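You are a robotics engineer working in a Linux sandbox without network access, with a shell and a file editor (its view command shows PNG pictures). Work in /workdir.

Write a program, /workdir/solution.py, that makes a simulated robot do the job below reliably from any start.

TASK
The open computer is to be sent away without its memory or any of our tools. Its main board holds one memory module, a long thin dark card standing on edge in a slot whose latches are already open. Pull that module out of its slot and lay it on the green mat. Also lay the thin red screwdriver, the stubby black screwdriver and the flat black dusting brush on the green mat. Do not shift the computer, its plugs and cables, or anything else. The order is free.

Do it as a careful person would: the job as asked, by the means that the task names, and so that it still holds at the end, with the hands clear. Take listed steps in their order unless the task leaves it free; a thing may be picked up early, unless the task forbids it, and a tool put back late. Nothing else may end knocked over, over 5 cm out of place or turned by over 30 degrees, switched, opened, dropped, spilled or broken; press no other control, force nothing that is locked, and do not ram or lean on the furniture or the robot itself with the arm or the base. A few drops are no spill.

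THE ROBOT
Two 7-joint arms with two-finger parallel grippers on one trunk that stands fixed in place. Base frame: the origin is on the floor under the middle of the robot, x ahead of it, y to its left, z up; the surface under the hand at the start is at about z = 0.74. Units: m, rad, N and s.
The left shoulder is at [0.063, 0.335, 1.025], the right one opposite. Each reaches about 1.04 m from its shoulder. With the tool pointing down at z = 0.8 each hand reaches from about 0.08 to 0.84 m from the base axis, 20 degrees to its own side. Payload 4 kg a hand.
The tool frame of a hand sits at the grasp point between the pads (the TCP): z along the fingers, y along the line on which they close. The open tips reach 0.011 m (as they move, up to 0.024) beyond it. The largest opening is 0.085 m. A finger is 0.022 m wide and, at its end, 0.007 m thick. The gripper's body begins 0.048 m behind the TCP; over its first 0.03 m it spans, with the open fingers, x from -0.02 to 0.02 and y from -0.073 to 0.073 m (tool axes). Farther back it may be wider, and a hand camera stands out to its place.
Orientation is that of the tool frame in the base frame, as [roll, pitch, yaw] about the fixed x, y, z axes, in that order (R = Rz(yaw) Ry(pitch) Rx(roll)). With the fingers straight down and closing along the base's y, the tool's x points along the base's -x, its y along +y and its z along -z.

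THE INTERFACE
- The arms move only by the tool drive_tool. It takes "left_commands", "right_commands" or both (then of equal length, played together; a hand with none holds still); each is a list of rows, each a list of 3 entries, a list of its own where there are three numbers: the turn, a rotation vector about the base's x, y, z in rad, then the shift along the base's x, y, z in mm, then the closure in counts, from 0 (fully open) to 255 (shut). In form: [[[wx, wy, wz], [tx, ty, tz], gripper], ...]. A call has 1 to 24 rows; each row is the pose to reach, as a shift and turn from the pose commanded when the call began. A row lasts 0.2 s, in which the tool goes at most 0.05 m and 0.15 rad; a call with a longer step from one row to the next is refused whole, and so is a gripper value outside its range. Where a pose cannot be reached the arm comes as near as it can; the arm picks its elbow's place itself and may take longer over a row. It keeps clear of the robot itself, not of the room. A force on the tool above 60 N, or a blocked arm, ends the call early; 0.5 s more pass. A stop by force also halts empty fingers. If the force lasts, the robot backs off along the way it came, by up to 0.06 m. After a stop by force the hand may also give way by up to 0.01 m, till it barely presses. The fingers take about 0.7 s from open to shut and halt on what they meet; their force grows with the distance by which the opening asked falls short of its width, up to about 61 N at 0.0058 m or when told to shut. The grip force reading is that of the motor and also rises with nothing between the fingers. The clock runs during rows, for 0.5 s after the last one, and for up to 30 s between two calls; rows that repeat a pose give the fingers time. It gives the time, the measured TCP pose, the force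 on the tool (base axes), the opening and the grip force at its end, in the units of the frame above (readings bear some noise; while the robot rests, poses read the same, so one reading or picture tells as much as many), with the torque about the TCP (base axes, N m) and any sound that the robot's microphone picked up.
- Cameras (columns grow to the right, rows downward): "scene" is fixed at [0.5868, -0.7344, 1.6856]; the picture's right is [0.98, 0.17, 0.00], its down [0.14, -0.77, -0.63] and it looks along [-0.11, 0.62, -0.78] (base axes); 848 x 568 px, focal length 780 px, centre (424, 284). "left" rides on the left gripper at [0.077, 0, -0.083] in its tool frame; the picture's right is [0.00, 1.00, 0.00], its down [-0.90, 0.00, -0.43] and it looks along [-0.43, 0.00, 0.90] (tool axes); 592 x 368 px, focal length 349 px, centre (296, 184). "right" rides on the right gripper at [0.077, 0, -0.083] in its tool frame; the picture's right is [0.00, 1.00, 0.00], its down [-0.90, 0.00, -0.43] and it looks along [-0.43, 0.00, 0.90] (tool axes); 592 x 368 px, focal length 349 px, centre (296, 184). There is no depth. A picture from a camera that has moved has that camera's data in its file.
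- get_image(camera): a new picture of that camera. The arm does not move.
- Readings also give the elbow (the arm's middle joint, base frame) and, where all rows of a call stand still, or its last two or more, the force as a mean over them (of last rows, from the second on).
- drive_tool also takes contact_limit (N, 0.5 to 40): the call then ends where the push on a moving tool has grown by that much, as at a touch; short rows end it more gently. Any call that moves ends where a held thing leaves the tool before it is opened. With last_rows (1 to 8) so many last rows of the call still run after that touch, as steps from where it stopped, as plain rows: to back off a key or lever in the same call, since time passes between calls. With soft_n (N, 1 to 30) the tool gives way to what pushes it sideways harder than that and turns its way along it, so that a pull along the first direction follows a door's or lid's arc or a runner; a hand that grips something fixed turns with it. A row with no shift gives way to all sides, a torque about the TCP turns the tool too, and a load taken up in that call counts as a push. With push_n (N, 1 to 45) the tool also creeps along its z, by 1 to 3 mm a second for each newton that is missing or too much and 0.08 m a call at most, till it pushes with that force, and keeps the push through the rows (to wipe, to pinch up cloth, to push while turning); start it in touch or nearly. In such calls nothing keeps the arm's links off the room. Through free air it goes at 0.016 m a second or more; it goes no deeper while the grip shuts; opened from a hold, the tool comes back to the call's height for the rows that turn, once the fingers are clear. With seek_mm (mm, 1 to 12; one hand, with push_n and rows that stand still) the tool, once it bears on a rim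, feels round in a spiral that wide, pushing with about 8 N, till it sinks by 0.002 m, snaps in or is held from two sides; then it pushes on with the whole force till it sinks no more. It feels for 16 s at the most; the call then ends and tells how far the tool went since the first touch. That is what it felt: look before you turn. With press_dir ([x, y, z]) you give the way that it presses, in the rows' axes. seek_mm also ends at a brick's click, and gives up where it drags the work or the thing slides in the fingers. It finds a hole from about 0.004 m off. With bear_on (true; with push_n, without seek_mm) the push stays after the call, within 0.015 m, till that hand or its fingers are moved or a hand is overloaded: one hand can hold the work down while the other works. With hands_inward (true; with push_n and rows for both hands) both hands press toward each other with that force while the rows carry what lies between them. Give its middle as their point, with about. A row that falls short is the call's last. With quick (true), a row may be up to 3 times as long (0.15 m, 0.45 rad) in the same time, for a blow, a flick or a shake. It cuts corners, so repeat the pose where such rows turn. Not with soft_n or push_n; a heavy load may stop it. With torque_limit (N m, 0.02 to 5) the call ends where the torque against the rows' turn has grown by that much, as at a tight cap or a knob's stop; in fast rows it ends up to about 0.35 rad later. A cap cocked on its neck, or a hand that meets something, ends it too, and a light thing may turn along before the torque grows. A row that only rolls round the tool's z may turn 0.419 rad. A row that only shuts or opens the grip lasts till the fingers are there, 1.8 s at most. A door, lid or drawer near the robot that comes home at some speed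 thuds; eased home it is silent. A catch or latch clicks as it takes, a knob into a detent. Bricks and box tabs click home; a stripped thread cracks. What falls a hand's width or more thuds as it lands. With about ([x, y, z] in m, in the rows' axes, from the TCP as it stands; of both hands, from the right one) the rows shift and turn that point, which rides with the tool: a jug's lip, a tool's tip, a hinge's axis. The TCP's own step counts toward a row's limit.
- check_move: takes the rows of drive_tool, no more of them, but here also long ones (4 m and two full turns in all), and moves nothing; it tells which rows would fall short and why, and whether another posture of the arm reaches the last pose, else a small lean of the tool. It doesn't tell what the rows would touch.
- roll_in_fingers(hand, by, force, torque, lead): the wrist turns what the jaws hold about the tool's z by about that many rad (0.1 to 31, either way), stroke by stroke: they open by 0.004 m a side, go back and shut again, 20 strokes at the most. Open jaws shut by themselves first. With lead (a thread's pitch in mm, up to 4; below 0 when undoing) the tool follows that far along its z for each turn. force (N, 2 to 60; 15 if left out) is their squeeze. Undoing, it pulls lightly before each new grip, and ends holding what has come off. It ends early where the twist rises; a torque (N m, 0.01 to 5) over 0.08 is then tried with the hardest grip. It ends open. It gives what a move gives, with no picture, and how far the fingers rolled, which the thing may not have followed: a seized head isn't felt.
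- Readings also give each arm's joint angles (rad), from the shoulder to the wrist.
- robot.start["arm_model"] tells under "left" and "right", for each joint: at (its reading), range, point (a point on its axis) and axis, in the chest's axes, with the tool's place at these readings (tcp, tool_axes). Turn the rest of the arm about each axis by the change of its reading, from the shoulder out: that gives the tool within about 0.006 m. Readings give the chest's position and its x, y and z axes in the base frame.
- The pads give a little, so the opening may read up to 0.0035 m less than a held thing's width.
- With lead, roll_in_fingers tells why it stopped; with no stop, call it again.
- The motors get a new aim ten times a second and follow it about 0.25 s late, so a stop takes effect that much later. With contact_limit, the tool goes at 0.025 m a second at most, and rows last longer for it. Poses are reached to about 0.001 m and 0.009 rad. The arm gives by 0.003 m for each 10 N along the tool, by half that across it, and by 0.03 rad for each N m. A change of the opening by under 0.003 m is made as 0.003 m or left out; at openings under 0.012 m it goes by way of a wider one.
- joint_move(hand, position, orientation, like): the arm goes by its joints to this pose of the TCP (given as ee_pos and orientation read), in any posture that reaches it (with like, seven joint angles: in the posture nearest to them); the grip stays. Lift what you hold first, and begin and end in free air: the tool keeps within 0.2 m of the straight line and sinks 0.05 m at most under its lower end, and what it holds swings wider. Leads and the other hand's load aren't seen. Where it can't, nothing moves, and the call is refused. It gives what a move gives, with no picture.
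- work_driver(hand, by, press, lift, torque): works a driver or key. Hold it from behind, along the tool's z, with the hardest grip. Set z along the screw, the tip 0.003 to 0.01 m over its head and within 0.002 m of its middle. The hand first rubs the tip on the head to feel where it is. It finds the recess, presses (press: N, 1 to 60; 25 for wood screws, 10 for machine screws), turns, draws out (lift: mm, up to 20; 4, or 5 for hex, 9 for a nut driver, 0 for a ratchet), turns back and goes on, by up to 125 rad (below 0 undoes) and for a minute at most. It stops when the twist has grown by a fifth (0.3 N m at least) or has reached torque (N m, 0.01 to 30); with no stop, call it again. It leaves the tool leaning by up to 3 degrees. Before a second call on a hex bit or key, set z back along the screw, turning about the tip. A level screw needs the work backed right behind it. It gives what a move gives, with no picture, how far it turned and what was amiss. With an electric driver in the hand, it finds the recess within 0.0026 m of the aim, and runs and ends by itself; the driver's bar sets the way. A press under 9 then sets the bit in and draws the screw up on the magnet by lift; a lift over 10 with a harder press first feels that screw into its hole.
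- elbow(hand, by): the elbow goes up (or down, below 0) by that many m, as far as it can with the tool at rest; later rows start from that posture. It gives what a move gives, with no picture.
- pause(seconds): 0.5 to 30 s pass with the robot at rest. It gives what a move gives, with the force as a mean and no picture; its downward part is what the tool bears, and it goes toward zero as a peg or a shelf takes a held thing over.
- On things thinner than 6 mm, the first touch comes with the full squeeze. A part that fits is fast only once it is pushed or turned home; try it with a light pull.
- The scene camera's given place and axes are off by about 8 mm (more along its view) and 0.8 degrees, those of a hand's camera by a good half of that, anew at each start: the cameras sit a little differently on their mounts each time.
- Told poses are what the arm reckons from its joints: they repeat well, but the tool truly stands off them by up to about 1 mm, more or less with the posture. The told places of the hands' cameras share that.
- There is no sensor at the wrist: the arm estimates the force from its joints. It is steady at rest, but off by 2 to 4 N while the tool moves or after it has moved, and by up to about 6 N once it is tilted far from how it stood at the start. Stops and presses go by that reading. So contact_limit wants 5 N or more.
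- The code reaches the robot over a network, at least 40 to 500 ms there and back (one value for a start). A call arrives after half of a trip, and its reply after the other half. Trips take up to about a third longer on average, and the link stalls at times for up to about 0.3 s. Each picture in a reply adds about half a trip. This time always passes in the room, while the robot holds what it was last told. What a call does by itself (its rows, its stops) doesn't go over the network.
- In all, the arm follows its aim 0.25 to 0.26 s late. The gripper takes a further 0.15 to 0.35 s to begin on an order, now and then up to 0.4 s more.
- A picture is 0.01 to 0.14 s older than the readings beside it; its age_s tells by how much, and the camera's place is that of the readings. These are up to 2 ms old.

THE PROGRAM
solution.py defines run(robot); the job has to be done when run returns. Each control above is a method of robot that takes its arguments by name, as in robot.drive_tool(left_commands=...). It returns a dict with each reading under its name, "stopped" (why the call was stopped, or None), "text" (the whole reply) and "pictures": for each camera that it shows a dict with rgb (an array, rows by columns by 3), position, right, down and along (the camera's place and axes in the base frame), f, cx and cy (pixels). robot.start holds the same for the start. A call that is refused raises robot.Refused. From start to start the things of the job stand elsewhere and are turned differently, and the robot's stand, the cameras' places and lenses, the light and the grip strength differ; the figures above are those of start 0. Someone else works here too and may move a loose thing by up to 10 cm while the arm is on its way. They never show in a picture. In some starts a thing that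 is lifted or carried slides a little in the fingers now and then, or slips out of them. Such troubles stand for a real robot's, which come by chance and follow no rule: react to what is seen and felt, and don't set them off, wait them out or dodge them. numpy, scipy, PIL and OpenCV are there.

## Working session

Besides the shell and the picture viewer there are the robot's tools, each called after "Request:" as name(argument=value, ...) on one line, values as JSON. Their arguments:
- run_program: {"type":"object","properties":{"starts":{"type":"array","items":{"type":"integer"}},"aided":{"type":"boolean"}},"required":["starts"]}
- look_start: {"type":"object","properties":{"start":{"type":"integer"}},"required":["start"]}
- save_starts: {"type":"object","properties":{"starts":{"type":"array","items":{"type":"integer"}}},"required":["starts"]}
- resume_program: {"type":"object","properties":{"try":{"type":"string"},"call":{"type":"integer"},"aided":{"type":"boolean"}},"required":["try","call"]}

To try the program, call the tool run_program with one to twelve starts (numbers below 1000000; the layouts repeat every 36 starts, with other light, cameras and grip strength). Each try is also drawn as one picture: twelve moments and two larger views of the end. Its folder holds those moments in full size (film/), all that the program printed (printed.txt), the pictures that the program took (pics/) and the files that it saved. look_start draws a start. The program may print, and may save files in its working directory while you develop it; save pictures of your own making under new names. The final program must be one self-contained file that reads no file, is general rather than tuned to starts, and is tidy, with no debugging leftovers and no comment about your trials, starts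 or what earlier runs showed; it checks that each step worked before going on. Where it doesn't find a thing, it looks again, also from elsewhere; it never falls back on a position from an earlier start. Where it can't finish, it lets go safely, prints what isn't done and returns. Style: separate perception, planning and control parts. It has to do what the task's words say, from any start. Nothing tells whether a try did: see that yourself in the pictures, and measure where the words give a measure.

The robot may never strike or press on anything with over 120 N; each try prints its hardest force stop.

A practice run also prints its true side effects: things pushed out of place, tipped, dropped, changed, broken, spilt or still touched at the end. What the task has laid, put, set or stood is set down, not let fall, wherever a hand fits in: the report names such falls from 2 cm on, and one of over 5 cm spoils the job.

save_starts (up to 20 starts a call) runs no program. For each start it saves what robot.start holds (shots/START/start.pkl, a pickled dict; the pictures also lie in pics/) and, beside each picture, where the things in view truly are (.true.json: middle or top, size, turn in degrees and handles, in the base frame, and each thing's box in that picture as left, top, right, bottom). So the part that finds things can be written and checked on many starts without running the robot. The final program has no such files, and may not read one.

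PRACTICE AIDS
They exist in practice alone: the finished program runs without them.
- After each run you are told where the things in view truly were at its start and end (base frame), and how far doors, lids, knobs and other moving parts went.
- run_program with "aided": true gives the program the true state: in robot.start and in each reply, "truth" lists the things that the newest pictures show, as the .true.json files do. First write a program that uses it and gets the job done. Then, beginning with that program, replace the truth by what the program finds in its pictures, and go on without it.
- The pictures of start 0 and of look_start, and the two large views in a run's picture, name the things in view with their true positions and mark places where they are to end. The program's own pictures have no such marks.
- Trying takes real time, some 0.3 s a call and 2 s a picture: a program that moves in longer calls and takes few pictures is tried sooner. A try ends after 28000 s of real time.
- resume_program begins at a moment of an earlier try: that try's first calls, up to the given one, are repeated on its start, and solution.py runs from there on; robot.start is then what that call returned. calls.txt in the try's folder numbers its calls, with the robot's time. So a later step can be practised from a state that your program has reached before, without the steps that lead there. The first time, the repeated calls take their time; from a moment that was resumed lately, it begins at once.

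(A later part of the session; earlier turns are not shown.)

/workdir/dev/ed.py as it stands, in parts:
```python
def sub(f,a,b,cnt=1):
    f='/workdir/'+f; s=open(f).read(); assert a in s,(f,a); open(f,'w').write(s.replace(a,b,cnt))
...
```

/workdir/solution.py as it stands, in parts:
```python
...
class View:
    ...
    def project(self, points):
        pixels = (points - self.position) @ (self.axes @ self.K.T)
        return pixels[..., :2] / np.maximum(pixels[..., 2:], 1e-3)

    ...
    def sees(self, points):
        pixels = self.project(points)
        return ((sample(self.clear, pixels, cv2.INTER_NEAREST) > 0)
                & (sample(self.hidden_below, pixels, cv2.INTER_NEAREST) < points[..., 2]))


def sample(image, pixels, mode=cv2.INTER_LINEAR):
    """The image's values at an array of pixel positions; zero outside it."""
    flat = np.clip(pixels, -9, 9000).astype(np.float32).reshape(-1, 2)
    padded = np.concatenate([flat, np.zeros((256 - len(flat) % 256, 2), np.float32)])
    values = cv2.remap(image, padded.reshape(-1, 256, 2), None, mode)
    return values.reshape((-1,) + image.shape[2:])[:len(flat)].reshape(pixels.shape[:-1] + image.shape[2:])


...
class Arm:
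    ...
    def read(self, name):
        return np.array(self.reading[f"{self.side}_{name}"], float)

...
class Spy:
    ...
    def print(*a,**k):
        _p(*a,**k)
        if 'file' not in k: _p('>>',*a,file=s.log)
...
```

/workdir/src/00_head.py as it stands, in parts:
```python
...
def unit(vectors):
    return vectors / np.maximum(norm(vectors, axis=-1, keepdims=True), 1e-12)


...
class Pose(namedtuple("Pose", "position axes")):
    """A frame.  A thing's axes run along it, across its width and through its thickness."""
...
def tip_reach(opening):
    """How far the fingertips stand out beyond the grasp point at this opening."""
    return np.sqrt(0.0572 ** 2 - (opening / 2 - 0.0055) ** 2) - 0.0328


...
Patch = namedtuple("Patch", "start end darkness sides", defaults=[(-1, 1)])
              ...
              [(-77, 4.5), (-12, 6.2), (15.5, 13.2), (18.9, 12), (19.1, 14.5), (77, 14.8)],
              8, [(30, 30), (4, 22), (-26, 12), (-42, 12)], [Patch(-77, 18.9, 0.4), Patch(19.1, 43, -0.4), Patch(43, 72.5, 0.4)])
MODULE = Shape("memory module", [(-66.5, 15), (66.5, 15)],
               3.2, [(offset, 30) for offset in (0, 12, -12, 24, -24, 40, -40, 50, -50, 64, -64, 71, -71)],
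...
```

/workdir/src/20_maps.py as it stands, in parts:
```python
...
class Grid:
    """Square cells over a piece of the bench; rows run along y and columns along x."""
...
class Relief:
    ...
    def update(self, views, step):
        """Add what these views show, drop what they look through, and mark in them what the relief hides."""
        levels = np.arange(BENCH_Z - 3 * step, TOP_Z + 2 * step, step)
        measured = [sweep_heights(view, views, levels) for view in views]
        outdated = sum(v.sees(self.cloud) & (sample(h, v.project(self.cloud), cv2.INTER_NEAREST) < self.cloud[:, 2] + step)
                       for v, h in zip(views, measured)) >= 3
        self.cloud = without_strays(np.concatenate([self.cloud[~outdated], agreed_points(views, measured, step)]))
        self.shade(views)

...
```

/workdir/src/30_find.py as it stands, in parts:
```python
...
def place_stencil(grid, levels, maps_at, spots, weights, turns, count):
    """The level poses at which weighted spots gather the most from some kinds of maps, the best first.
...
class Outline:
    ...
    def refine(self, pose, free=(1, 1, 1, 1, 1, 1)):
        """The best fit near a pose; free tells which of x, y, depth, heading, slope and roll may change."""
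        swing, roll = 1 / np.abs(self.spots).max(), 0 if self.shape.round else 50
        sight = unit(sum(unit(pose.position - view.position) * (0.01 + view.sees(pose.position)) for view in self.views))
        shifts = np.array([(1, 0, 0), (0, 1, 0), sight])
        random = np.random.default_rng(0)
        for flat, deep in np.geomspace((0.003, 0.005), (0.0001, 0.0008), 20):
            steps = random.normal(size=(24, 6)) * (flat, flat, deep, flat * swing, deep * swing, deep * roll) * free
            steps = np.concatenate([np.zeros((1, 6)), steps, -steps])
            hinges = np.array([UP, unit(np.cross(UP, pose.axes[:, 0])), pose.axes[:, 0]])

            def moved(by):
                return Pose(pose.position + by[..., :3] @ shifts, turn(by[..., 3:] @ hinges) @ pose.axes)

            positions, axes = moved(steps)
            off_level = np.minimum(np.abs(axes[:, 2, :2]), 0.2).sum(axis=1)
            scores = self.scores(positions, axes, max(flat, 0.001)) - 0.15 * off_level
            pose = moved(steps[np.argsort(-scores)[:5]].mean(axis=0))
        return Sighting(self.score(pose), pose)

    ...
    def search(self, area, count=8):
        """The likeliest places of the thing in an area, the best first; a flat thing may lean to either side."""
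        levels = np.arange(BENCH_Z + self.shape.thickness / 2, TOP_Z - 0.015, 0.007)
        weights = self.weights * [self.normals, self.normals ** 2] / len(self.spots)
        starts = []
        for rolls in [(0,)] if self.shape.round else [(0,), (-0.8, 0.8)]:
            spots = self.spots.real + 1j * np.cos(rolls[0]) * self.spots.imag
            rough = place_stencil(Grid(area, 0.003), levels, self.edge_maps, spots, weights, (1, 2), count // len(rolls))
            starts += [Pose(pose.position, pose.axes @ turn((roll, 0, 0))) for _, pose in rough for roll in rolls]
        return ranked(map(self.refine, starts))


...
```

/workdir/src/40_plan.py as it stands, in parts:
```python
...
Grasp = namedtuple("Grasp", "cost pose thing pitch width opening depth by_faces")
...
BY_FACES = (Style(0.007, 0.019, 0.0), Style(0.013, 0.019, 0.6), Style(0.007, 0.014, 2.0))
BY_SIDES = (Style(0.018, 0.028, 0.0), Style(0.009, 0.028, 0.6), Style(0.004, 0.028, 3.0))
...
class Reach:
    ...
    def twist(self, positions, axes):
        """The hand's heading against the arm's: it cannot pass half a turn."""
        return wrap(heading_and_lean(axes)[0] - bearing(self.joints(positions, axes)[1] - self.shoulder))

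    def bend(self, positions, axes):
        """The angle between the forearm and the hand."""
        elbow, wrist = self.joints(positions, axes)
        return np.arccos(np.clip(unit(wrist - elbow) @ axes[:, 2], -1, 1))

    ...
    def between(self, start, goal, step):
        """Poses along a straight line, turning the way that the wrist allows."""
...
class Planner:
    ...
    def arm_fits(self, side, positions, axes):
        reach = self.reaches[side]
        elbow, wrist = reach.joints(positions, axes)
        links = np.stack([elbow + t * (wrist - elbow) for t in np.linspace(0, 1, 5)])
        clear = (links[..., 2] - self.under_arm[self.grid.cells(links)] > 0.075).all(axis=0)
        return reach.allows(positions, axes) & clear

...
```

```bash
cd /workdir && cat src/40_plan.py src/50_arm.py
```

```text
# ======================================================================
# Planning
# ======================================================================

Grasp = namedtuple("Grasp", "cost pose thing pitch width opening depth by_faces")
Plan = namedtuple("Plan", "cost side grasp way release laid")
Style = namedtuple("Style", "slack depth cost")  # how much wider the fingers open, and how far they go over the thing
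BY_FACES = (Style(0.007, 0.019, 0.0), Style(0.013, 0.019, 0.6), Style(0.007, 0.014, 2.0))
BY_SIDES = (Style(0.018, 0.028, 0.0), Style(0.009, 0.028, 0.6), Style(0.004, 0.028, 3.0))
LAY_OVER = np.radians(45)
HOVER_Z = TOP_Z + 0.045
FARTHEST_VIEW = 0.72


def heading_and_lean(axes):
    """Tool axes split into the heading of an upright hand and the rotation vector that leans it."""
    lean = unit(np.cross(-UP, axes[:, 2])) * np.arccos(np.clip(-axes[2, 2], -1, 1))
    return bearing(turn(-lean) @ axes[:, 0]), lean


class Reach:
    """What an arm can do with its elbow up."""
    LONGEST, SHORTEST, WRIST_BEND, WRIST_TWIST = 0.718, 0.29, 1.95, np.radians(145)

    def __init__(self, shoulder):
        self.shoulder = shoulder

    def joints(self, positions, axes):
        """The places of the elbow and the wrist."""
        wrist = positions - WRIST_TO_TCP * axes[:, 2]
        span = norm(wrist - self.shoulder, axis=-1, keepdims=True)
        out = (wrist - self.shoulder) / span
        along = np.minimum((span ** 2 + UPPER_ARM ** 2 - FOREARM ** 2) / (2 * span), UPPER_ARM)
        rise = unit(UP - out * out[..., 2:]) * np.sqrt(UPPER_ARM ** 2 - along ** 2)
        return self.shoulder + out * along + rise, wrist

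    def twist(self, positions, axes):
        """The hand's heading against the arm's: it cannot pass half a turn."""
        return wrap(heading_and_lean(axes)[0] - bearing(self.joints(positions, axes)[1] - self.shoulder))

    def bend(self, positions, axes):
        """The angle between the forearm and the hand."""
        elbow, wrist = self.joints(positions, axes)
        return np.arccos(np.clip(unit(wrist - elbow) @ axes[:, 2], -1, 1))

    def allows(self, positions, axes):
        wrist = self.joints(positions, axes)[1]
        span = norm(wrist - self.shoulder, axis=-1)
        return ((span < self.LONGEST) & (span > self.SHORTEST) & (wrist[..., 0] > self.shoulder[0] + 0.12)
                & (self.bend(positions, axes) < self.WRIST_BEND) & (np.abs(self.twist(positions, axes)) < self.WRIST_TWIST))

    def within(self, pose):
        """The pose, drawn in level if it lies beyond the arm's length and righted if the wrist would bend too far."""
        heading, lean = heading_and_lean(pose.axes)
        for share in np.linspace(1, 0, 11):
            eased = Pose(pose.position, turn(share * lean) @ hand_axes(heading))
            if self.bend(*eased) < self.WRIST_BEND + 0.05:
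                break
        out = self.joints(*eased)[1] - self.shoulder
        excess = norm(out[:2]) - np.sqrt(max((self.LONGEST + 0.006) ** 2 - out[2] ** 2, 0))
        return eased.shifted(-max(excess, 0) * level(bearing(out)))

    def between(self, start, goal, step):
        """Poses along a straight line, turning the way that the wrist allows."""
        (heading, lean), (goal_heading, goal_lean) = heading_and_lean(start.axes), heading_and_lean(goal.axes)
        twist = self.twist(*goal) - self.twist(*start)
        swing = twist + wrap(goal_heading - heading - twist)
        count = max(norm(goal.position - start.position) / step, (abs(swing) + norm(goal_lean - lean)) / 0.13)
        return [Pose(start.position + t * (goal.position - start.position),
                     turn(lean + t * (goal_lean - lean)) @ hand_axes(heading + t * swing))
                for t in np.linspace(0, 1, int(count) + 2)[1:]]


def viewpoint(camera_position, axes):
    return Pose(camera_position - axes @ CAMERA_AT, axes)


def survey_poses(outward):
    """Hand poses that overlook one half of the bench, turned in many ways so that they calibrate the camera."""
    spots = [(0.36, 0.30, 1.27, -80, 15), (0.46, 0.34, 1.26, -40, 25), (0.58, 0.30, 1.24, 0, 20),
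             (0.64, 0.33, 1.24, -10, 38), (0.62, 0.18, 1.22, 0, 30), (0.62, 0.08, 1.23, -5, 40),
             (0.55, 0.08, 1.27, -20, 20), (0.42, 0.04, 1.28, -10, 10), (0.35, 0.08, 1.26, -60, 20),
             (0.36, 0.16, 1.22, 70, 25), (0.50, 0.20, 1.15, 40, 10)]
    return [viewpoint(np.array([x, outward * y, z]), hand_axes(outward * np.radians(heading), np.radians(pitch)))
            for x, y, z, heading, pitch in spots]


def inspection(reach, heights, target, distance, swing):
    """A cost and four hand poses for stereo of a target, as squarely above it as the arm and the relief allow."""
    heading = bearing(target - reach.shoulder) + swing
    height = max(distance, HOVER_Z + 0.095 - target[2])
    square = 0.12 * height * np.array([(-1, -1, 0), (1, -1, 0), (1, 1, 0), (-1, 1, 0)])
    middles = np.array(list(itertools.product(np.arange(-0.4, 0.3, 0.02), np.arange(-0.3, 0.31, 0.02), [height])))
    sights = middles[:, None] + square
    rays = target + sights[:, :, None] * np.arange(0.045, 0.2, 0.005)[:, None] / height
    blocked = (ndimage.maximum_filter(heights, 9)[Relief.GRID.cells(rays)] > rays[..., 2]).any(axis=2)
    costs = norm(middles[:, :2], axis=1) + 0.07 * blocked.sum(axis=1)
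    for k, pitch in itertools.product(np.argsort(costs), np.radians((20, 28))):
        lean = unit(np.cross(UP, middles[k])) * np.arctan2(norm(middles[k, :2]), height)
        positions, axes = viewpoint(target + sights[k], turn(lean) @ hand_axes(heading, pitch))
        if target[0] + middles[k, 0] < FARTHEST_VIEW and reach.allows(positions, axes).all():
            return costs[k], [Pose(position, axes) for position in positions]
    return np.inf, []


@functools.lru_cache(maxsize=None)
def hand_points(opening, width):
    """Points on the hand's surface, close together on the fingertips and where they sweep to shut on this width."""
    tip = tip_reach(opening)
    swept = [((-0.011, 0.011), sorted((side * width, side * opening)), (tip - 0.01, tip)) for side in (-0.5, 0.5)]
    points = []
    for box in finger_boxes(opening) + swept + HAND_BOXES:
        spacing = 0.003 if box[2][1] > 0 else 0.007 if box[2][0] > -0.1 else 0.012
        ticks = [np.linspace(low, high, int((high - low) / spacing) + 2) for low, high in box]
        block = np.stack(np.meshgrid(*ticks, indexing="ij"), axis=-1)
        skin = np.zeros(block.shape[:3], bool)
        skin[:, :, -1] = skin[[0, -1], ::2, ::2] = skin[::2, [0, -1], ::2] = True
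        points.append(block[skin])
    return np.concatenate(points)


def seated(shape, thing):
    """Whether the thing stands upright in a slot rather than lies loose."""
    return shape is MODULE and abs(thing.axes[2, 1]) > 0.98


def grasp_options(shape, thing):
    """All ways to put the fingers round a thing; the plainer one is, the less it costs."""
    along = thing.axes[:, 0]
    rolls, grips = np.radians(range(-45, 46, 15)), shape.grips
    if seated(shape, thing):
        rolls, grips = [0], grips[np.abs(grips[:, 0]) < shape.stations[-1] - 0.011]
    pitches = np.radians(range(-45, 46, 5))
    pitching = turn(np.outer(pitches, (0, 1, 0)))
    for x, roll, (station, breadth) in itertools.product((along, -along), rolls, grips):
        y = unit(np.cross(x, UP))
        square = np.column_stack([x, y, np.cross(x, y)]) @ turn((roll, 0, 0))
        shares = np.eye(2) if shape.round else np.abs(square[:, 1:].T @ thing.axes[:, 1:])
        width, height = np.round(shares @ (breadth, shape.thickness), 4)
        by_faces = shares[0, 1] > shares[0, 0]
        awkward = 40 * abs(station - grips[0, 0]) + 10 * shares.min()
        for (pitch, axes), style in itertools.product(zip(pitches, square @ pitching), BY_FACES if by_faces else BY_SIDES):
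            lean, depth = np.arccos(min(-axes[2, 2], 1)), min(height, style.depth)
            if lean < np.radians(55):
                sunk = depth - height / 2 - 0.011 * abs(np.sin(pitch))
                pose = Pose(thing.position + station * along + sunk * square[:, 2] - tip_reach(width) * axes[:, 2], axes)
                yield Grasp(awkward + style.cost + 3 * abs(pitch) + 2 * lean,
                            pose, thing, pitch, width, round(width + style.slack, 3), depth, by_faces)


def likeness(first, second):
    """How alike two poses of the hand are, from 0 to 1."""
    return np.exp(-(norm(first.position - second.position) / 0.02) ** 2 - (norm(first.axes - second.axes) / 0.8) ** 2)


class Planner:
    """Chooses grasps, places and ways from the relief and the mat as they are known now."""

    def __init__(self, bench, reaches):
        self.reaches = reaches
        self.grid = bench.relief.GRID
        self.heights = bench.relief.heights()
        solid = bench.relief.solid_heights()
        core = np.where(solid > WIRES_Z, solid, ndimage.grey_opening(solid, 9))
        self.layers = [ndimage.minimum_filter(core, 3), ndimage.maximum_filter(self.heights, 3)]
        self.layers += [ndimage.maximum_filter(solid, size) for size in (1, 3, 7)]
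        self.under_arm = ndimage.maximum_filter(self.heights, 45)
        self.mat, self.room = bench.mat, bench.mat.room()
        self.spare = np.clip(self.mat.margin(self.grid.points(*np.indices(self.grid.shape), 0)) + 0.022, 0, self.room)

    def crowding(self, points):
        """A cost for how many of these points lie in or close beside the relief, and for how deep in it they go."""
        cells = self.grid.cells(points)
        core, *depths = (heights[cells] - points[..., 2] for heights in self.layers)
        count = sum(weight * np.clip((depth - 0.003) / 0.005, 0, 1).sum(axis=-1)
                    for weight, depth in zip((0.001, 0.02, 0.005, 0.001), depths))
        return 10 * np.log1p(count) + 500 * np.maximum(np.partition(core, -4)[..., -4] - 0.008, 0)

    def arm_fits(self, side, positions, axes):
        reach = self.reaches[side]
        elbow, wrist = reach.joints(positions, axes)
        links = np.stack([elbow + t * (wrist - elbow) for t in np.linspace(0, 1, 5)])
        clear = (links[..., 2] - self.under_arm[self.grid.cells(links)] > 0.075).all(axis=0)
        return reach.allows(positions, axes) & clear

    def top_near(self, start, goal, radius):
        """The height of the highest thing within a radius of a straight way."""
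        rows, columns = self.grid.cells(np.array([start, goal]))
        way = np.zeros(self.grid.shape, np.uint8)
        cv2.line(way, (columns[0], rows[0]), (columns[1], rows[1]), 1, int(2 * radius / self.grid.cell))
        return float(self.heights[way > 0].max())

    def way(self, side, start, goal):
        """The corners of a carry: straight up, level till the tall things are passed, then down to above the goal."""
        height = self.top_near(start.position, goal.position, 0.13) + 0.085
        onward = self.reaches[side].between(start.at_height(height), goal.at_height(height), 0.025)
        past = next((pose for pose in onward if self.top_near(pose.position, goal.position, 0.13) < LOW_Z), onward[-1])
        return [start.at_height(height), past, goal.shifted(0.06 * UP)]

    def grasps(self, shape, thing, failed):
        """Ways to take the thing, the best first; crowded ones and those like a failed one count as worse."""
        rated = []
        for number, grasp in enumerate(sorted(grasp_options(shape, thing), key=lambda option: option.cost)):
            while rated and rated[0][0] < grasp.cost:
                yield heapq.heappop(rated)[2]
            cost = (grasp.cost + self.crowding(grasp.pose.out(hand_points(grasp.opening, grasp.width)))
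                    + sum((1.5 + 0.4 * old.cost) * likeness(old.pose, grasp.pose) for old in failed))
            heapq.heappush(rated, (cost, number, grasp._replace(cost=cost)))
        yield from (grasp for _, _, grasp in sorted(rated))

    def release(self, side, shape, grasp):
        """The best place on the mat for a thing held so: cost, the hand's pose and the thing's; or None."""
        rows, columns = np.nonzero(self.spare[::4, ::4] > 0.012)
        spots = self.grid.points(4 * rows, 4 * columns, Mat.TOP)
        held = grasp.pose.into(grasp.thing.out(shape.body(0.008)))
        middle = grasp.pose.into(grasp.thing.position)
        hand = hand_points(grasp.opening, grasp.width)[::5]
        reach, other = sorted(self.reaches.values(), key=lambda one: one is not self.reaches[side])
        best = None
        for heading, roll in itertools.product(np.radians(np.arange(-180, 180, 15)),
                                               (LAY_OVER, -LAY_OVER) if grasp.by_faces else (0.0,)):
            axes = hand_axes(heading, grasp.pitch, roll)
            offset = -(axes @ middle) * (1, 1, 0) - (held @ axes[2]).min() * UP
            positions = spots + offset
            fits = self.arm_fits(side, positions, axes) & reach.allows(positions + 0.08 * UP, axes)
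            if not fits.any():
                continue
            flat = turn(bearing(axes @ grasp.pose.axes.T @ grasp.thing.axes[:, 0]) * UP)
            around = offset + hand @ axes.T
            footprint = np.concatenate([shape.body(0.008) @ flat.T, around[around[:, 2] < 0.02]])
            body = spots[fits, None] + footprint[:len(held)]
            room = self.room[self.grid.cells(body)].min(axis=1)
            finger_room = self.room[self.grid.cells(spots[fits, None] + footprint)].min(axis=1)
            cost = (80 * np.maximum(0.022 - room, 0) + 60 * np.maximum(0.012 - finger_room, 0) + 1e3 * (room < 0.007)
                    + 80 * np.maximum(-self.mat.margin(body).min(axis=1), 0)
                    + 20 * self.spare[self.grid.cells(body)].mean(axis=1)
                    + 5 * self.crowding(spots[fits, None] + around)
                    + 0.15 * np.abs(reach.twist(positions[fits], axes) - reach.twist(*grasp.pose))
                    + 2 * norm(spots[fits] - reach.shoulder, axis=1) - 2 * norm(spots[fits] - other.shoulder, axis=1))
            k = cost.argmin()
            if cost[k] < 20 and (best is None or cost[k] < best[0]):
                best = (cost[k], Pose(positions[fits][k], axes), Pose(spots[fits][k] + shape.thickness / 2 * UP, flat))
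        return best

    def plan(self, shape, thing, handicaps, failed, limit):
        """The best way to bring the thing to the mat, or None; handicaps names the arms and their extra costs."""
        best, tried = None, set()
        for grasp in self.grasps(shape, thing, failed):
            if grasp.cost > limit or (best and len(tried) > 11):
                break
            ends = np.array([grasp.pose.position, grasp.pose.at_height(HOVER_Z - 0.01).position])
            for side, handicap in handicaps.items():
                kind = (side, grasp.pitch, grasp.pose.axes[:, 0] @ thing.axes[:, 0] > 0)
                if kind in tried or grasp.cost + handicap > limit or not self.arm_fits(side, ends, grasp.pose.axes).all():
                    continue
                tried.add(kind)
                release = self.release(side, shape, grasp)
                if release and (best is None or grasp.cost + handicap + release[0] < best.cost):
                    way = self.way(side, grasp.pose, release[1])
                    best = Plan(grasp.cost + handicap + release[0], side, grasp, way, *release[1:])
                    limit = min(limit, best.cost + 0.6)
        return best


# ======================================================================
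# Control: one arm
# ======================================================================

GENTLE, FIRM = 6, 20


class Setback(Exception):
    """A step has not worked out."""


class Arm:
    """Moves one arm, works its gripper and takes its camera's pictures."""

    def __init__(self, robot, side):
        self.robot, self.side = robot, side
        self.reading = robot.start
        self.aim = self.pose
        self.closure = self.counts(self.opening)
        self.mount = np.zeros(6)
        shoulder = np.array(robot.start["arm_model"][side]["point"][1]) + robot.start["chest position"]
        self.reach = Reach(shoulder)
        self.outward = np.sign(shoulder[1])
        self.rest = Pose(np.array([0.33, 0.55 * self.outward, 1.12]), hand_axes(0.6 * self.outward))

    def read(self, name):
        return np.array(self.reading[f"{self.side}_{name}"], float)

    @property
    def pose(self):
        return Pose(self.read("ee_pos"), Rotation.from_euler("xyz", self.read("orientation")).as_matrix())

    @property
    def opening(self):
        return float(self.read("opening"))

    @property
    def holding(self):
        return self.closure == self.counts(0) and self.opening > 0.0008 and self.read("gripper_force") > 15

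    @staticmethod
    def counts(opening):
        return int(np.clip(round(255 * (1 - opening / FULL_OPENING)), 0, 255))

    def drive(self, poses, **options):
        """Play poses as rows; returns why the robot stopped short, or None."""
        for first in range(0, len(poses), 24):
            part = poses[first:first + 24]
            rows = [[Rotation.from_matrix(pose.axes @ self.aim.axes.T).as_rotvec().tolist(),
                     (1000 * (pose.position - self.aim.position)).tolist(), self.closure] for pose in part]
            self.reading = self.robot.drive_tool(**{f"{self.side}_commands": rows}, **options)
            self.aim = part[-1]
            relaxed = norm(self.read("ft_force")) < 7
            if self.reading["stopped"] or (relaxed and norm(self.pose.position - self.aim.position) > 0.01):
                self.aim = self.pose
                return self.reading["stopped"] or "the arm fell short"
            if relaxed:
                drift = Rotation.from_matrix(self.pose.axes @ self.aim.axes.T).as_rotvec()
                self.aim = Pose(0.6 * self.aim.position + 0.4 * self.pose.position, turn(0.4 * drift) @ self.aim.axes)
        return None

    def way(self, goals, step):
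        goals = [self.reach.within(goal) for goal in goals]
        return [pose for start, goal in zip([self.aim] + goals, goals) for pose in self.reach.between(start, goal, step)]

    def move(self, *goals, step=0.04):
        stopped = self.drive(self.way(goals, step))
        if stopped and not self.reading["stopped"] and self.aim.position[2] > goals[-1].position[2] - 0.03:
            stopped = self.drive(self.way(goals[-1:], step))
        if stopped:
            raise Setback(stopped)

    def travel(self, goal):
        """Go to a pose in free air, rising above everything on the bench first."""
        self.move(*([self.aim.at_height(HOVER_Z)] if self.aim.position[2] < HOVER_Z - 0.015 else []), goal)

    def touch(self, goal, force=GENTLE):
        """Go slowly towards a pose; True if something was met on the way."""
        return self.drive(self.way([goal], 0.004), contact_limit=force) is not None

    def set_opening(self, opening):
        if self.counts(opening) != self.closure:
            self.closure = self.counts(opening)
            self.drive([self.aim] * 2)

    def settle(self):
        """Wait till the fingers have come to rest."""
        self.reading = self.robot.pause(seconds=1.0)

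    def raise_elbow(self):
        sag = self.reach.joints(*self.pose)[0][2] - self.read("elbow")[2]
        if sag > 0.02:
            with suppress(self.robot.Refused):
                self.reading = self.robot.elbow(hand=self.side, by=float(sag))

    def unfold(self):
        """Go to the resting pose by the joints, into the plain posture with the elbow up."""
        position, axes = self.rest
        swing, twist = bearing(position - self.reach.shoulder), self.reach.twist(position, axes)
        like = [float(-self.outward * swing), 0.1, 0.0, 1.5, 0.0, 1.5, float(-self.outward * twist)]
        try:
            self.reading = self.robot.joint_move(hand=self.side, position=position.tolist(), like=like,
                                                 orientation=Rotation.from_matrix(axes).as_euler("xyz").tolist())
            self.aim = self.pose
        except self.robot.Refused:
            self.travel(self.rest)

    def withdraw(self):
        """Rise clear of the bench and go to rest."""
        self.move(self.aim.at_height(max(self.aim.position[2], HOVER_Z + 0.05)), step=0.02)
        self.unfold()

    def look(self):
        return View(self.robot.get_image(camera=self.side)["pictures"][self.side], self.opening, self.mount)

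    def look_from(self, poses):
        views = []
        for pose in poses:
            self.travel(pose)
            self.set_opening(FULL_OPENING)
            views.append(self.look())
        return views
```

```bash
cd /workdir && cat src/60_job.py; cat dev/lg dev/ll dev/lb; awk 'length>120{print FILENAME": "FNR": "length}' src/*.py
```

```text
# ======================================================================
# Control: picking up and laying down
# ======================================================================

def take(arm, shape, grasp, wary):
    """Go down round the thing, grip it and draw it up a little; when wary, see on the way that it is still there."""
    def check():
        if wary and loose and not Outline(shape, [arm.look()]).confirms(grasp.thing):
            raise Setback("it is no longer seen where it was")

    loose = not seated(shape, grasp.thing)
    arm.travel(grasp.pose.at_height(HOVER_Z))
    arm.set_opening(grasp.opening)
    arm.raise_elbow()
    if arm.touch(grasp.pose.shifted(0.045 * UP), force=10):
        raise Setback("the hand met something on its way down")
    check()
    to_the_ground = 0.0 if shape.round or grasp.by_faces else 0.005
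    past_wires = float(np.clip(2 * grasp.cost, GENTLE, FIRM)) if loose else GENTLE
    if arm.touch(grasp.pose.shifted(-to_the_ground * UP), force=past_wires):
        arm.move(arm.aim.shifted((0.0005 + tip_reach(grasp.width) - tip_reach(grasp.opening)) * UP))
    if arm.pose.position[2] > grasp.pose.position[2] + max(0.006, 0.6 * grasp.depth):
        raise Setback("the hand met something on its way down")
    check()
    arm.set_opening(0)
    widths = (grasp.width,) if shape.round else (grasp.width, shape.thickness, shape.grips[0, 1])
    if not (arm.holding and any(abs(arm.opening - width) < 0.002 + 0.2 * width for width in widths)):
        found = arm.opening
        arm.set_opening(grasp.opening)
        raise Setback(f"the fingers shut to {1000 * found:.0f} mm")
    if not loose:
        arm.move(arm.aim.shifted(0.03 * UP), step=0.003)
    elif arm.touch(arm.aim.shifted(0.03 * UP), force=15) and arm.holding:
        raise Setback("it is caught on something")


def carry(arm, way):
    """Bring the thing over its place."""
    for corner in way:
        if not arm.holding:
            raise Setback("it has slipped out of the fingers")
        arm.move(corner, step=0.022)
        arm.raise_elbow()


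def set_down(arm, floor, grasp):
    """Lower the hand towards a pose till the thing rests, let go and draw back."""
    arm.touch(floor)
    if not arm.holding:
        raise Setback("it has slipped out of the fingers")
    arm.set_opening(arm.opening + (0.009 if grasp.by_faces else grasp.opening - grasp.width))
    closing = arm.aim.axes[:, 1]
    if grasp.by_faces and abs(closing[2]) > 0.3:
        from_under_it = -np.sign(closing[2]) * level(bearing(closing))
        arm.move(arm.aim.shifted(0.025 * from_under_it + 0.002 * UP), step=0.003)
    arm.move(arm.aim.shifted(0.04 * UP), step=0.01)


# ======================================================================
# Control: the job
# ======================================================================

Round = namedtuple("Round", "least_score most_cost")


class Job:
    """Works through the things with one arm at a time, while the other rests at the side."""
    THINGS = (BRUSH, STUBBY, RED, MODULE)
    # Faint sightings and tight spots wait for a later round, when the other things are out of the way.
    ROUNDS = (Round(Bench.SURE, 17), Round(Bench.LIKELY, 30), Round(Bench.LIKELY, 40))
    ATTEMPTS = 6
    CLOSE, FAR = 0.21, 0.38

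    def __init__(self, robot):
        self.arms = {side: Arm(robot, side) for side in ("left", "right")}
        self.setbacks = (Setback, robot.Refused)
        self.arm = None
        self.bench = Bench()
        self.expected_at, self.laid, self.done = {}, set(), set()
        self.failed = {shape: [] for shape in self.THINGS}

    def use(self, arm):
        if self.arm not in (None, arm):
            self.arm.travel(self.arm.rest)
        self.arm = arm
        return arm

    def survey(self):
        """Look over the whole bench with each hand; this also calibrates their cameras."""
        everything = []
        for arm in self.arms.values():
            views = self.use(arm).look_from(survey_poses(arm.outward))
            if not arm.mount.any():
                mount = calibrate_mount(views)
                if mount is None:
                    raise Setback(f"the {arm.side} camera shows too little to be calibrated")
                arm.mount = mount
                for view in views:
                    view.set_mount(mount)
            everything += views
        self.bench.relief.update(everything, 0.004)
        self.bench.mat.update(everything)
        self.bench.first_views = self.bench.first_views or everything
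        return everything

    def inspect(self, target, distance, swing=0.0):
        """Stereo views of a target; the other arm takes them only if it gets a clearly better look."""
        heights = self.bench.relief.heights()
        options = {arm: inspection(arm.reach, heights, target, distance, swing) for arm in self.arms.values()}
        arm = min(options, key=lambda arm: options[arm][0] + 0.05 * (arm is not self.arm))
        views = self.use(arm).look_from(options[arm][1])
        if views:
            self.bench.relief.update(views, 0.012 * distance)
            if self.bench.mat.lies_under(target) and self.bench.mat.lies_under(views[0].position):
                self.bench.mat.update(views)
        return views

    def look_for(self, shape, spot, distance, least, swing=0.0):
        views = self.inspect(spot, distance, swing)
        return self.bench.find(shape, views, area_around(spot, 0.8 * distance), least) if views else []

    def leads(self, shape):
        """Spots where the thing may lie; looks farther afield as they run out."""
        def anywhere(views):
            return self.bench.find(shape, views, BENCH_AREA, Bench.WORTH_A_LOOK)

        if shape in self.expected_at:
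            spot = self.expected_at[shape]
            yield spot
            yield from (pose.position for pose in self.look_for(shape, spot, self.FAR, Bench.WORTH_A_LOOK, 0.8)[:2])
        else:
            yield from (pose.position for pose in anywhere(self.bench.first_views or self.survey())[:3])
        yield from (pose.position for pose in anywhere(self.survey())[:4])

    def locate(self, shape, least):
        """The thing's pose from a close look centred on it."""
        for spot in self.leads(shape):
            found = self.look_for(shape, spot, self.CLOSE, least)
            if found and norm(found[0].position - spot) > 0.03:
                found = self.look_for(shape, found[0].position, self.CLOSE, least)
            if found:
                self.bench.note(shape, found[0])
                self.expected_at[shape] = found[0].position
                return found[0]
        raise Setback("it is nowhere to be seen")

    def bring(self, shape, plan, wary):
        """Carry out a plan; after a setback, put down whatever the hand still holds."""
        arm, grasp = self.arm, plan.grasp
        self.laid.discard(shape)
        try:
            take(arm, shape, grasp, wary)
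            carry(arm, plan.way)
            set_down(arm, plan.release.shifted(-0.02 * UP), grasp)
            self.laid.add(shape)
            self.expected_at[shape] = plan.laid.position
        except self.setbacks as setback:
            print(f"{shape.name}: {setback}")
            self.failed[shape].append(grasp)
            self.expected_at[shape] = self.bench.relief.ground(arm.pose.out(grasp.pose.into(grasp.thing.position)))
            arm.settle()
            if arm.holding:
                set_down(arm, arm.aim.at_height(BENCH_Z), grasp)

    def fetch(self, shape, limits):
        """Bring one thing to the mat, again if need be, till it has been set down there and is seen lying well."""
        tried_at, changed_hands = np.zeros(3), False
        for attempt in itertools.count():
            thing = self.locate(shape, limits.least_score)
            if shape in self.laid and self.bench.mat.bears(shape, thing):
                self.bench.mat.cover(shape, thing)
                return
            if attempt == self.ATTEMPTS:
                raise Setback("several attempts have failed")
            self.bench.relief.remove(shape, thing)
            planner = Planner(self.bench, {side: arm.reach for side, arm in self.arms.items()})
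            handicaps = {side: (arm is not self.arm) * (5 if changed_hands else 0.5) for side, arm in self.arms.items()}
            plan = planner.plan(shape, thing, handicaps, self.failed[shape], limits.most_cost)
            if plan is None:
                raise Setback("no safe way to bring it to the mat has been found")
            changed_hands = plan.side != self.arm.side
            self.use(self.arms[plan.side])
            if not changed_hands:  # else the new hand has its own look first
                self.bring(shape, plan, wary=norm(thing.position - tried_at) > 0.003)
                tried_at = thing.position

    def review(self):
        """Look at the mat once more and take back what no longer lies as it was laid."""
        places = {shape: self.bench.last_seen[shape] for shape in self.done}
        views = self.inspect(np.mean([pose.position for pose in places.values()], axis=0), self.FAR)
        self.done = {shape for shape, pose in places.items()
                     if views and Outline(shape, views).refine(pose).score > Bench.SURE}

    @contextmanager
    def trying(self, step):
        """Report a step that fails, and get the arm clear for the next one."""
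        try:
            yield
        except self.setbacks as setback:
            print(f"{step}: {setback}")
            if self.arm:
                self.arm.withdraw()

    def work(self):
        for arm in self.arms.values():
            arm.unfold()
        for limits in self.ROUNDS:
            due = [shape for shape in self.THINGS if shape not in self.done]
            for shape in due:
                with self.trying(shape.name):
                    self.fetch(shape, limits)
                    self.done.add(shape)
            if limits is not self.ROUNDS[-1] and self.done.intersection(due):
                with self.trying("last look at the mat"):
                    self.review()
        self.use(None)


def run(robot):
    job = Job(robot)
    try:
        job.work()
    except job.setbacks as setback:
        print(f"Stopped: {setback}")
    for shape in job.THINGS:
        print(f"The {shape.name} lies on the mat." if shape in job.done else
              f"NOT DONE: the {shape.name} has not been laid on the mat and seen there.")
#!/bin/bash
# brief log
grep -v "^  pic\|^  [0-9]" /workdir/runs/$1/log.txt | cut -c1-${2:-170}
#!/bin/bash
grep -v "^  pic" /workdir/runs/$1/log.txt | sed 's/ q \[[^]]*\]//' | cut -c1-${2:-170}
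#!/bin/bash
# briefest log: from the first loss on
awk '/TEST DROP|left the tool/{on=1} !on{next} /TRUTH/{sub(/ *TRUTH [a-z ]*/,"TRUE "); print} /^located/{sub(/located [a-z ]*/,"seen "); l=$0} /^plan/{p=$0} /^-- pick/{print l; print "  "p} /^plan None/{print l; print} /^  [0-9].*(stopped|hand\))/{sub(/ q \[[^]]*\]/,""); sub(/ stopped.*/,""); sub(/^ *[0-9.]* drive/,"     "); print} /^>>/{if($0!~/met something/)print substr($0,1,70)}' /workdir/runs/$1/log.txt
src/00_head.py: 149: 129
src/20_maps.py: 39: 123
src/30_find.py: 119: 121
src/30_find.py: 164: 121
src/40_plan.py: 50: 124
src/40_plan.py: 142: 123
src/40_plan.py: 146: 121
src/40_plan.py: 254: 122
src/50_arm.py: 64: 121
```

```bash
cd /workdir && for r in 025_start159 025_start162 025_start181; do echo "== $r"; ls runs/$r | tr '\n' ' '; echo; cat runs/$r/printed.txt | cut -c1-160 | head -20; done; dev/lg 025_start162 | head -30
```

```text
== 025_start159
calls.txt film film.png log.txt pics pics.pkl pics1.pkl plans.pk printed.txt solution.py 
stubby black screwdriver: it has slipped out of the fingers
stubby black screwdriver: it has slipped out of the fingers
The dusting brush lies on the mat.
The stubby black screwdriver lies on the mat.
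The thin red screwdriver lies on the mat.
The memory module lies on the mat.
== 025_start162
calls.txt film film.png log.txt pics pics.pkl pics1.pkl plans.pk printed.txt solution.py 
dusting brush: the hand met something on its way down
The dusting brush lies on the mat.
The stubby black screwdriver lies on the mat.
The thin red screwdriver lies on the mat.
The memory module lies on the mat.
== 025_start181
calls.txt film film.png log.txt pics pics.pkl pics1.pkl plans.pk printed.txt solution.py 
memory module: stopped in row 4 (left hand): the held thing left the tool; the commanded pose is now the measured one
The dusting brush lies on the mat.
The stubby black screwdriver lies on the mat.
The thin red screwdriver lies on the mat.
The memory module lies on the mat.
===== dusting brush
-- survey
mounts [[2.3, -4.0, -6.4, 5.1, -3.7, -9.0], [-2.1, -3.7, 2.8, -10.3, -6.7, 6.2]] mat [0.675 0.229 0.742] 0.124
search 0.79 [0.631, -0.1153, 0.907] yaw -110 sl -0 r -1 | 0.79 [0.6311, -0.1153, 0.907] yaw -110 sl -0 r -1 | 0.79 [0.631, -0.1153, 0.9069] yaw -111 sl -0 r -1
-- close dusting brush
search 0.83 [0.6312, -0.1147, 0.9076] yaw -110 sl -0 r -0 | 0.82 [0.6312, -0.1147, 0.9073] yaw -110 sl -0 r 0 | 0.82 [0.6311, -0.1148, 0.9074] yaw -110 sl -0 r -0
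located dusting brush [0.6312, -0.1147, 0.9076] yaw -110 sl -0 r -0
plan r 2.2 cost 1.0 crowd 0.1 deep -4@-11,-26,21 at 34,0,21 z0.929 Z 6,17,-98 Y 94,-35,0 op 48,30
-- pick dusting brush
confirms True 0.73
>> dusting brush: the hand met something on its way down
-- close dusting brush
    TRUTH dusting brush [0.645, -0.169, 0.907] -111.0 0 [0.903, 0.911]
search 0.72 [0.645, -0.1689, 0.9068] yaw -111 sl -0 r -1 | 0.72 [0.6452, -0.1689, 0.9066] yaw -111 sl 0 r -2 | 0.72 [0.6449, -0.1687, 0.907] yaw -111 sl 0 r -1
-- close dusting brush
search 0.79 [0.6453, -0.1689, 0.9057] yaw -111 sl 0 r -0 | 0.79 [0.6454, -0.1689, 0.906] yaw -111 sl 1 r -0 | 0.79 [0.6454, -0.1689, 0.9061] yaw -111 sl 1 r -0
located dusting brush [0.6453, -0.1689, 0.9057] yaw -111 sl 0 r -0
plan r 4.7 cost 3.4 crowd 2.4 deep -1@-8,21,21 at 34,0,21 z0.927 Z 6,16,-99 Y 93,-36,0 op 48,30
-- pick dusting brush
confirms True 0.76
confirms True 0.71
-- carry
-- set down
-- close dusting brush
    TRUTH dusting brush [0.663, 0.148, 0.746] -180.0 0 [0.742, 0.75]
search 0.79 [0.6632, 0.1485, 0.7456] yaw -180 sl 0 r -18 | 0.78 [0.6632, 0.1484, 0.7447] yaw -180 sl 0 r 0 | 0.78 [0.6633, 0.1484, 0.7448] yaw -180 sl 0 r 0
located dusting brush [0.6632, 0.1485, 0.7456] yaw -180 sl 0 r -18
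===== stubby black screwdriver
search 0.50 [0.3579, -0.0745, 0.9082] yaw -138 sl -5 r -0 | 0.38 [0.741, 0.0655, 0.7434] yaw -101 sl -1 r -0 | 0.37 [0.8849, 0.2729, 0.7555] yaw 82 sl -0 r 0
-- close stubby black screwdriver
```

```bash
cd /workdir && cat dev/ed.py; cat > /tmp/unused.py <<'E'
import ast,sys,collections,re
src=open('/workdir/solution.py').read()
t=ast.parse(src)
defs=[]
for n in ast.walk(t):
    if isinstance(n,(ast.FunctionDef,ast.ClassDef)): defs.append(n.name)
    elif isinstance(n,ast.Import): defs+= [a.asname or a.name for a in n.names]
    elif isinstance(n,ast.ImportFrom): defs+= [a.asname or a.name for a in n.names]
    elif isinstance(n,ast.Name) and isinstance(n.ctx,ast.Store): defs.append(n.id)
    elif isinstance(n,ast.Attribute) and isinstance(n.ctx,ast.Store): defs.append(n.attr)
    elif isinstance(n,ast.arg): defs.append(n.arg)
loads=collections.Counter()
for n in ast.walk(t):
    if isinstance(n,ast.Name) and isinstance(n.ctx,ast.Load): loads[n.id]+=1
    elif isinstance(n,ast.Attribute) and isinstance(n.ctx,ast.Load): loads[n.attr]+=1
print(sorted({d for d in defs if not loads[d]}))
# per-function unused locals
for f in ast.walk(t):
    if isinstance(f,ast.FunctionDef):
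        st={n.id for n in ast.walk(f) if isinstance(n,ast.Name) and isinstance(n.ctx,ast.Store)}|{a.arg for a in f.args.args}
        ld={n.id for n in ast.walk(f) if isinstance(n,ast.Name) and isinstance(n.ctx,ast.Load)}
        u=st-ld-{'_'}
        if u: print(f.name,u)
E
dev/mk final && python /tmp/unused.py
```

```text
def sub(f,a,b,cnt=1):
    f='/workdir/'+f; s=open(f).read(); assert a in s,(f,a); open(f,'w').write(s.replace(a,b,cnt))
def between(f,a,b,new):
    f='/workdir/'+f; s=open(f).read(); i=s.index(a); j=s.index(b,i) if b else len(s); open(f,'w').write(s[:i]+new+s[j:])
['_', '__init__', 'run']
```

```bash
cd /workdir && cp solution.py /tmp/before.py && cp -r src src_v3 && python - <<'E'
import sys; sys.path.insert(0,'dev')
from ed import sub
sub('src/00_head.py','''              8, [(30, 30), (4, 22), (-26, 12), (-42, 12)], [Patch(-77, 18.9, 0.4), Patch(19.1, 43, -0.4), Patch(43, 72.5, 0.4)])''',
'''              8, [(30, 30), (4, 22), (-26, 12), (-42, 12)],
              [Patch(-77, 18.9, 0.4), Patch(19.1, 43, -0.4), Patch(43, 72.5, 0.4)])''')
sub('src/20_maps.py','''        outdated = sum(v.sees(self.cloud) & (sample(h, v.project(self.cloud), cv2.INTER_NEAREST) < self.cloud[:, 2] + step)
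''','''        outdated = sum(v.sees(self.cloud)
                       & (sample(h, v.project(self.cloud), cv2.INTER_NEAREST) < self.cloud[:, 2] + step)
''')
sub('src/30_find.py','''        sight = unit(sum(unit(pose.position - view.position) * (0.01 + view.sees(pose.position)) for view in self.views))
''','''        sight = unit(sum(unit(pose.position - view.position) * (0.01 + view.sees(pose.position))
                         for view in self.views))
''')
sub('src/30_find.py','''            rough = place_stencil(Grid(area, 0.003), levels, self.edge_maps, spots, weights, (1, 2), count // len(rolls))
''','''            rough = place_stencil(Grid(area, 0.003), levels, self.edge_maps, spots, weights, (1, 2),
                                  count // len(rolls))
''')
sub('src/40_plan.py','''                & (self.bend(positions, axes) < self.WRIST_BEND) & (np.abs(self.twist(positions, axes)) < self.WRIST_TWIST))
''','''                & (self.bend(positions, axes) < self.WRIST_BEND)
                & (np.abs(self.twist(positions, axes)) < self.WRIST_TWIST))
''')
sub('src/40_plan.py','''        for (pitch, axes), style in itertools.product(zip(pitches, square @ pitching), BY_FACES if by_faces else BY_SIDES):
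''','''        styles = BY_FACES if by_faces else BY_SIDES
        for (pitch, axes), style in itertools.product(zip(pitches, square @ pitching), styles):
''')
sub('src/40_plan.py','''                pose = Pose(thing.position + station * along + sunk * square[:, 2] - tip_reach(width) * axes[:, 2], axes)
                yield Grasp(awkward + style.cost + 3 * abs(pitch) + 2 * lean,
                            pose, thing, pitch, width, round(width + style.slack, 3), depth, by_faces)
''','''                position = thing.position + station * along + sunk * square[:, 2] - tip_reach(width) * axes[:, 2]
                yield Grasp(awkward + style.cost + 3 * abs(pitch) + 2 * lean, Pose(position, axes),
                            thing, pitch, width, round(width + style.slack, 3), depth, by_faces)
''')
sub('src/40_plan.py','''                if kind in tried or grasp.cost + handicap > limit or not self.arm_fits(side, ends, grasp.pose.axes).all():
''','''                if (kind in tried or grasp.cost + handicap > limit
                        or not self.arm_fits(side, ends, grasp.pose.axes).all()):
''')
sub('src/50_arm.py','''        return [pose for start, goal in zip([self.aim] + goals, goals) for pose in self.reach.between(start, goal, step)]
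''','''        return [pose for start, goal in zip([self.aim] + goals, goals)
                for pose in self.reach.between(start, goal, step)]
''')
E
dev/mk final && python /tmp/unused.py; awk 'length>120{print FILENAME": "FNR": "length}' src/*.py
python - <<'E'
import ast,difflib
a=ast.unparse(ast.parse(open('/tmp/before.py').read())).splitlines()
b=ast.unparse(ast.parse(open('/workdir/solution.py').read())).splitlines()
print("\n".join(l for l in difflib.unified_diff(a,b,n=0,lineterm='')))
E
grep -n "open(\|pickle\|truth\|import os\|TEST" solution.py; md5sum solution.py; wc solution.py
```

```text
['_', '__init__', 'run']
--- 
+++ 
@@ -752 +752,2 @@
-        for (pitch, axes), style in itertools.product(zip(pitches, square @ pitching), BY_FACES if by_faces else BY_SIDES):
+        styles = BY_FACES if by_faces else BY_SIDES
+        for (pitch, axes), style in itertools.product(zip(pitches, square @ pitching), styles):
@@ -756,2 +757,2 @@
-                pose = Pose(thing.position + station * along + sunk * square[:, 2] - tip_reach(width) * axes[:, 2], axes)
-                yield Grasp(awkward + style.cost + 3 * abs(pitch) + 2 * lean, pose, thing, pitch, width, round(width + style.slack, 3), depth, by_faces)
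+                position = thing.position + station * along + sunk * square[:, 2] - tip_reach(width) * axes[:, 2]
+                yield Grasp(awkward + style.cost + 3 * abs(pitch) + 2 * lean, Pose(position, axes), thing, pitch, width, round(width + style.slack, 3), depth, by_faces)
753:    LONGEST, SHORTEST, WRIST_BEND, WRIST_TWIST = 0.718, 0.29, 1.95, np.radians(145)
779:        return ((span < self.LONGEST) & (span > self.SHORTEST) & (wrist[..., 0] > self.shoulder[0] + 0.12)
9f8de760ecbaeea2d8c54771e7e576fd  solution.py
 1349  7661 69087 solution.py
```

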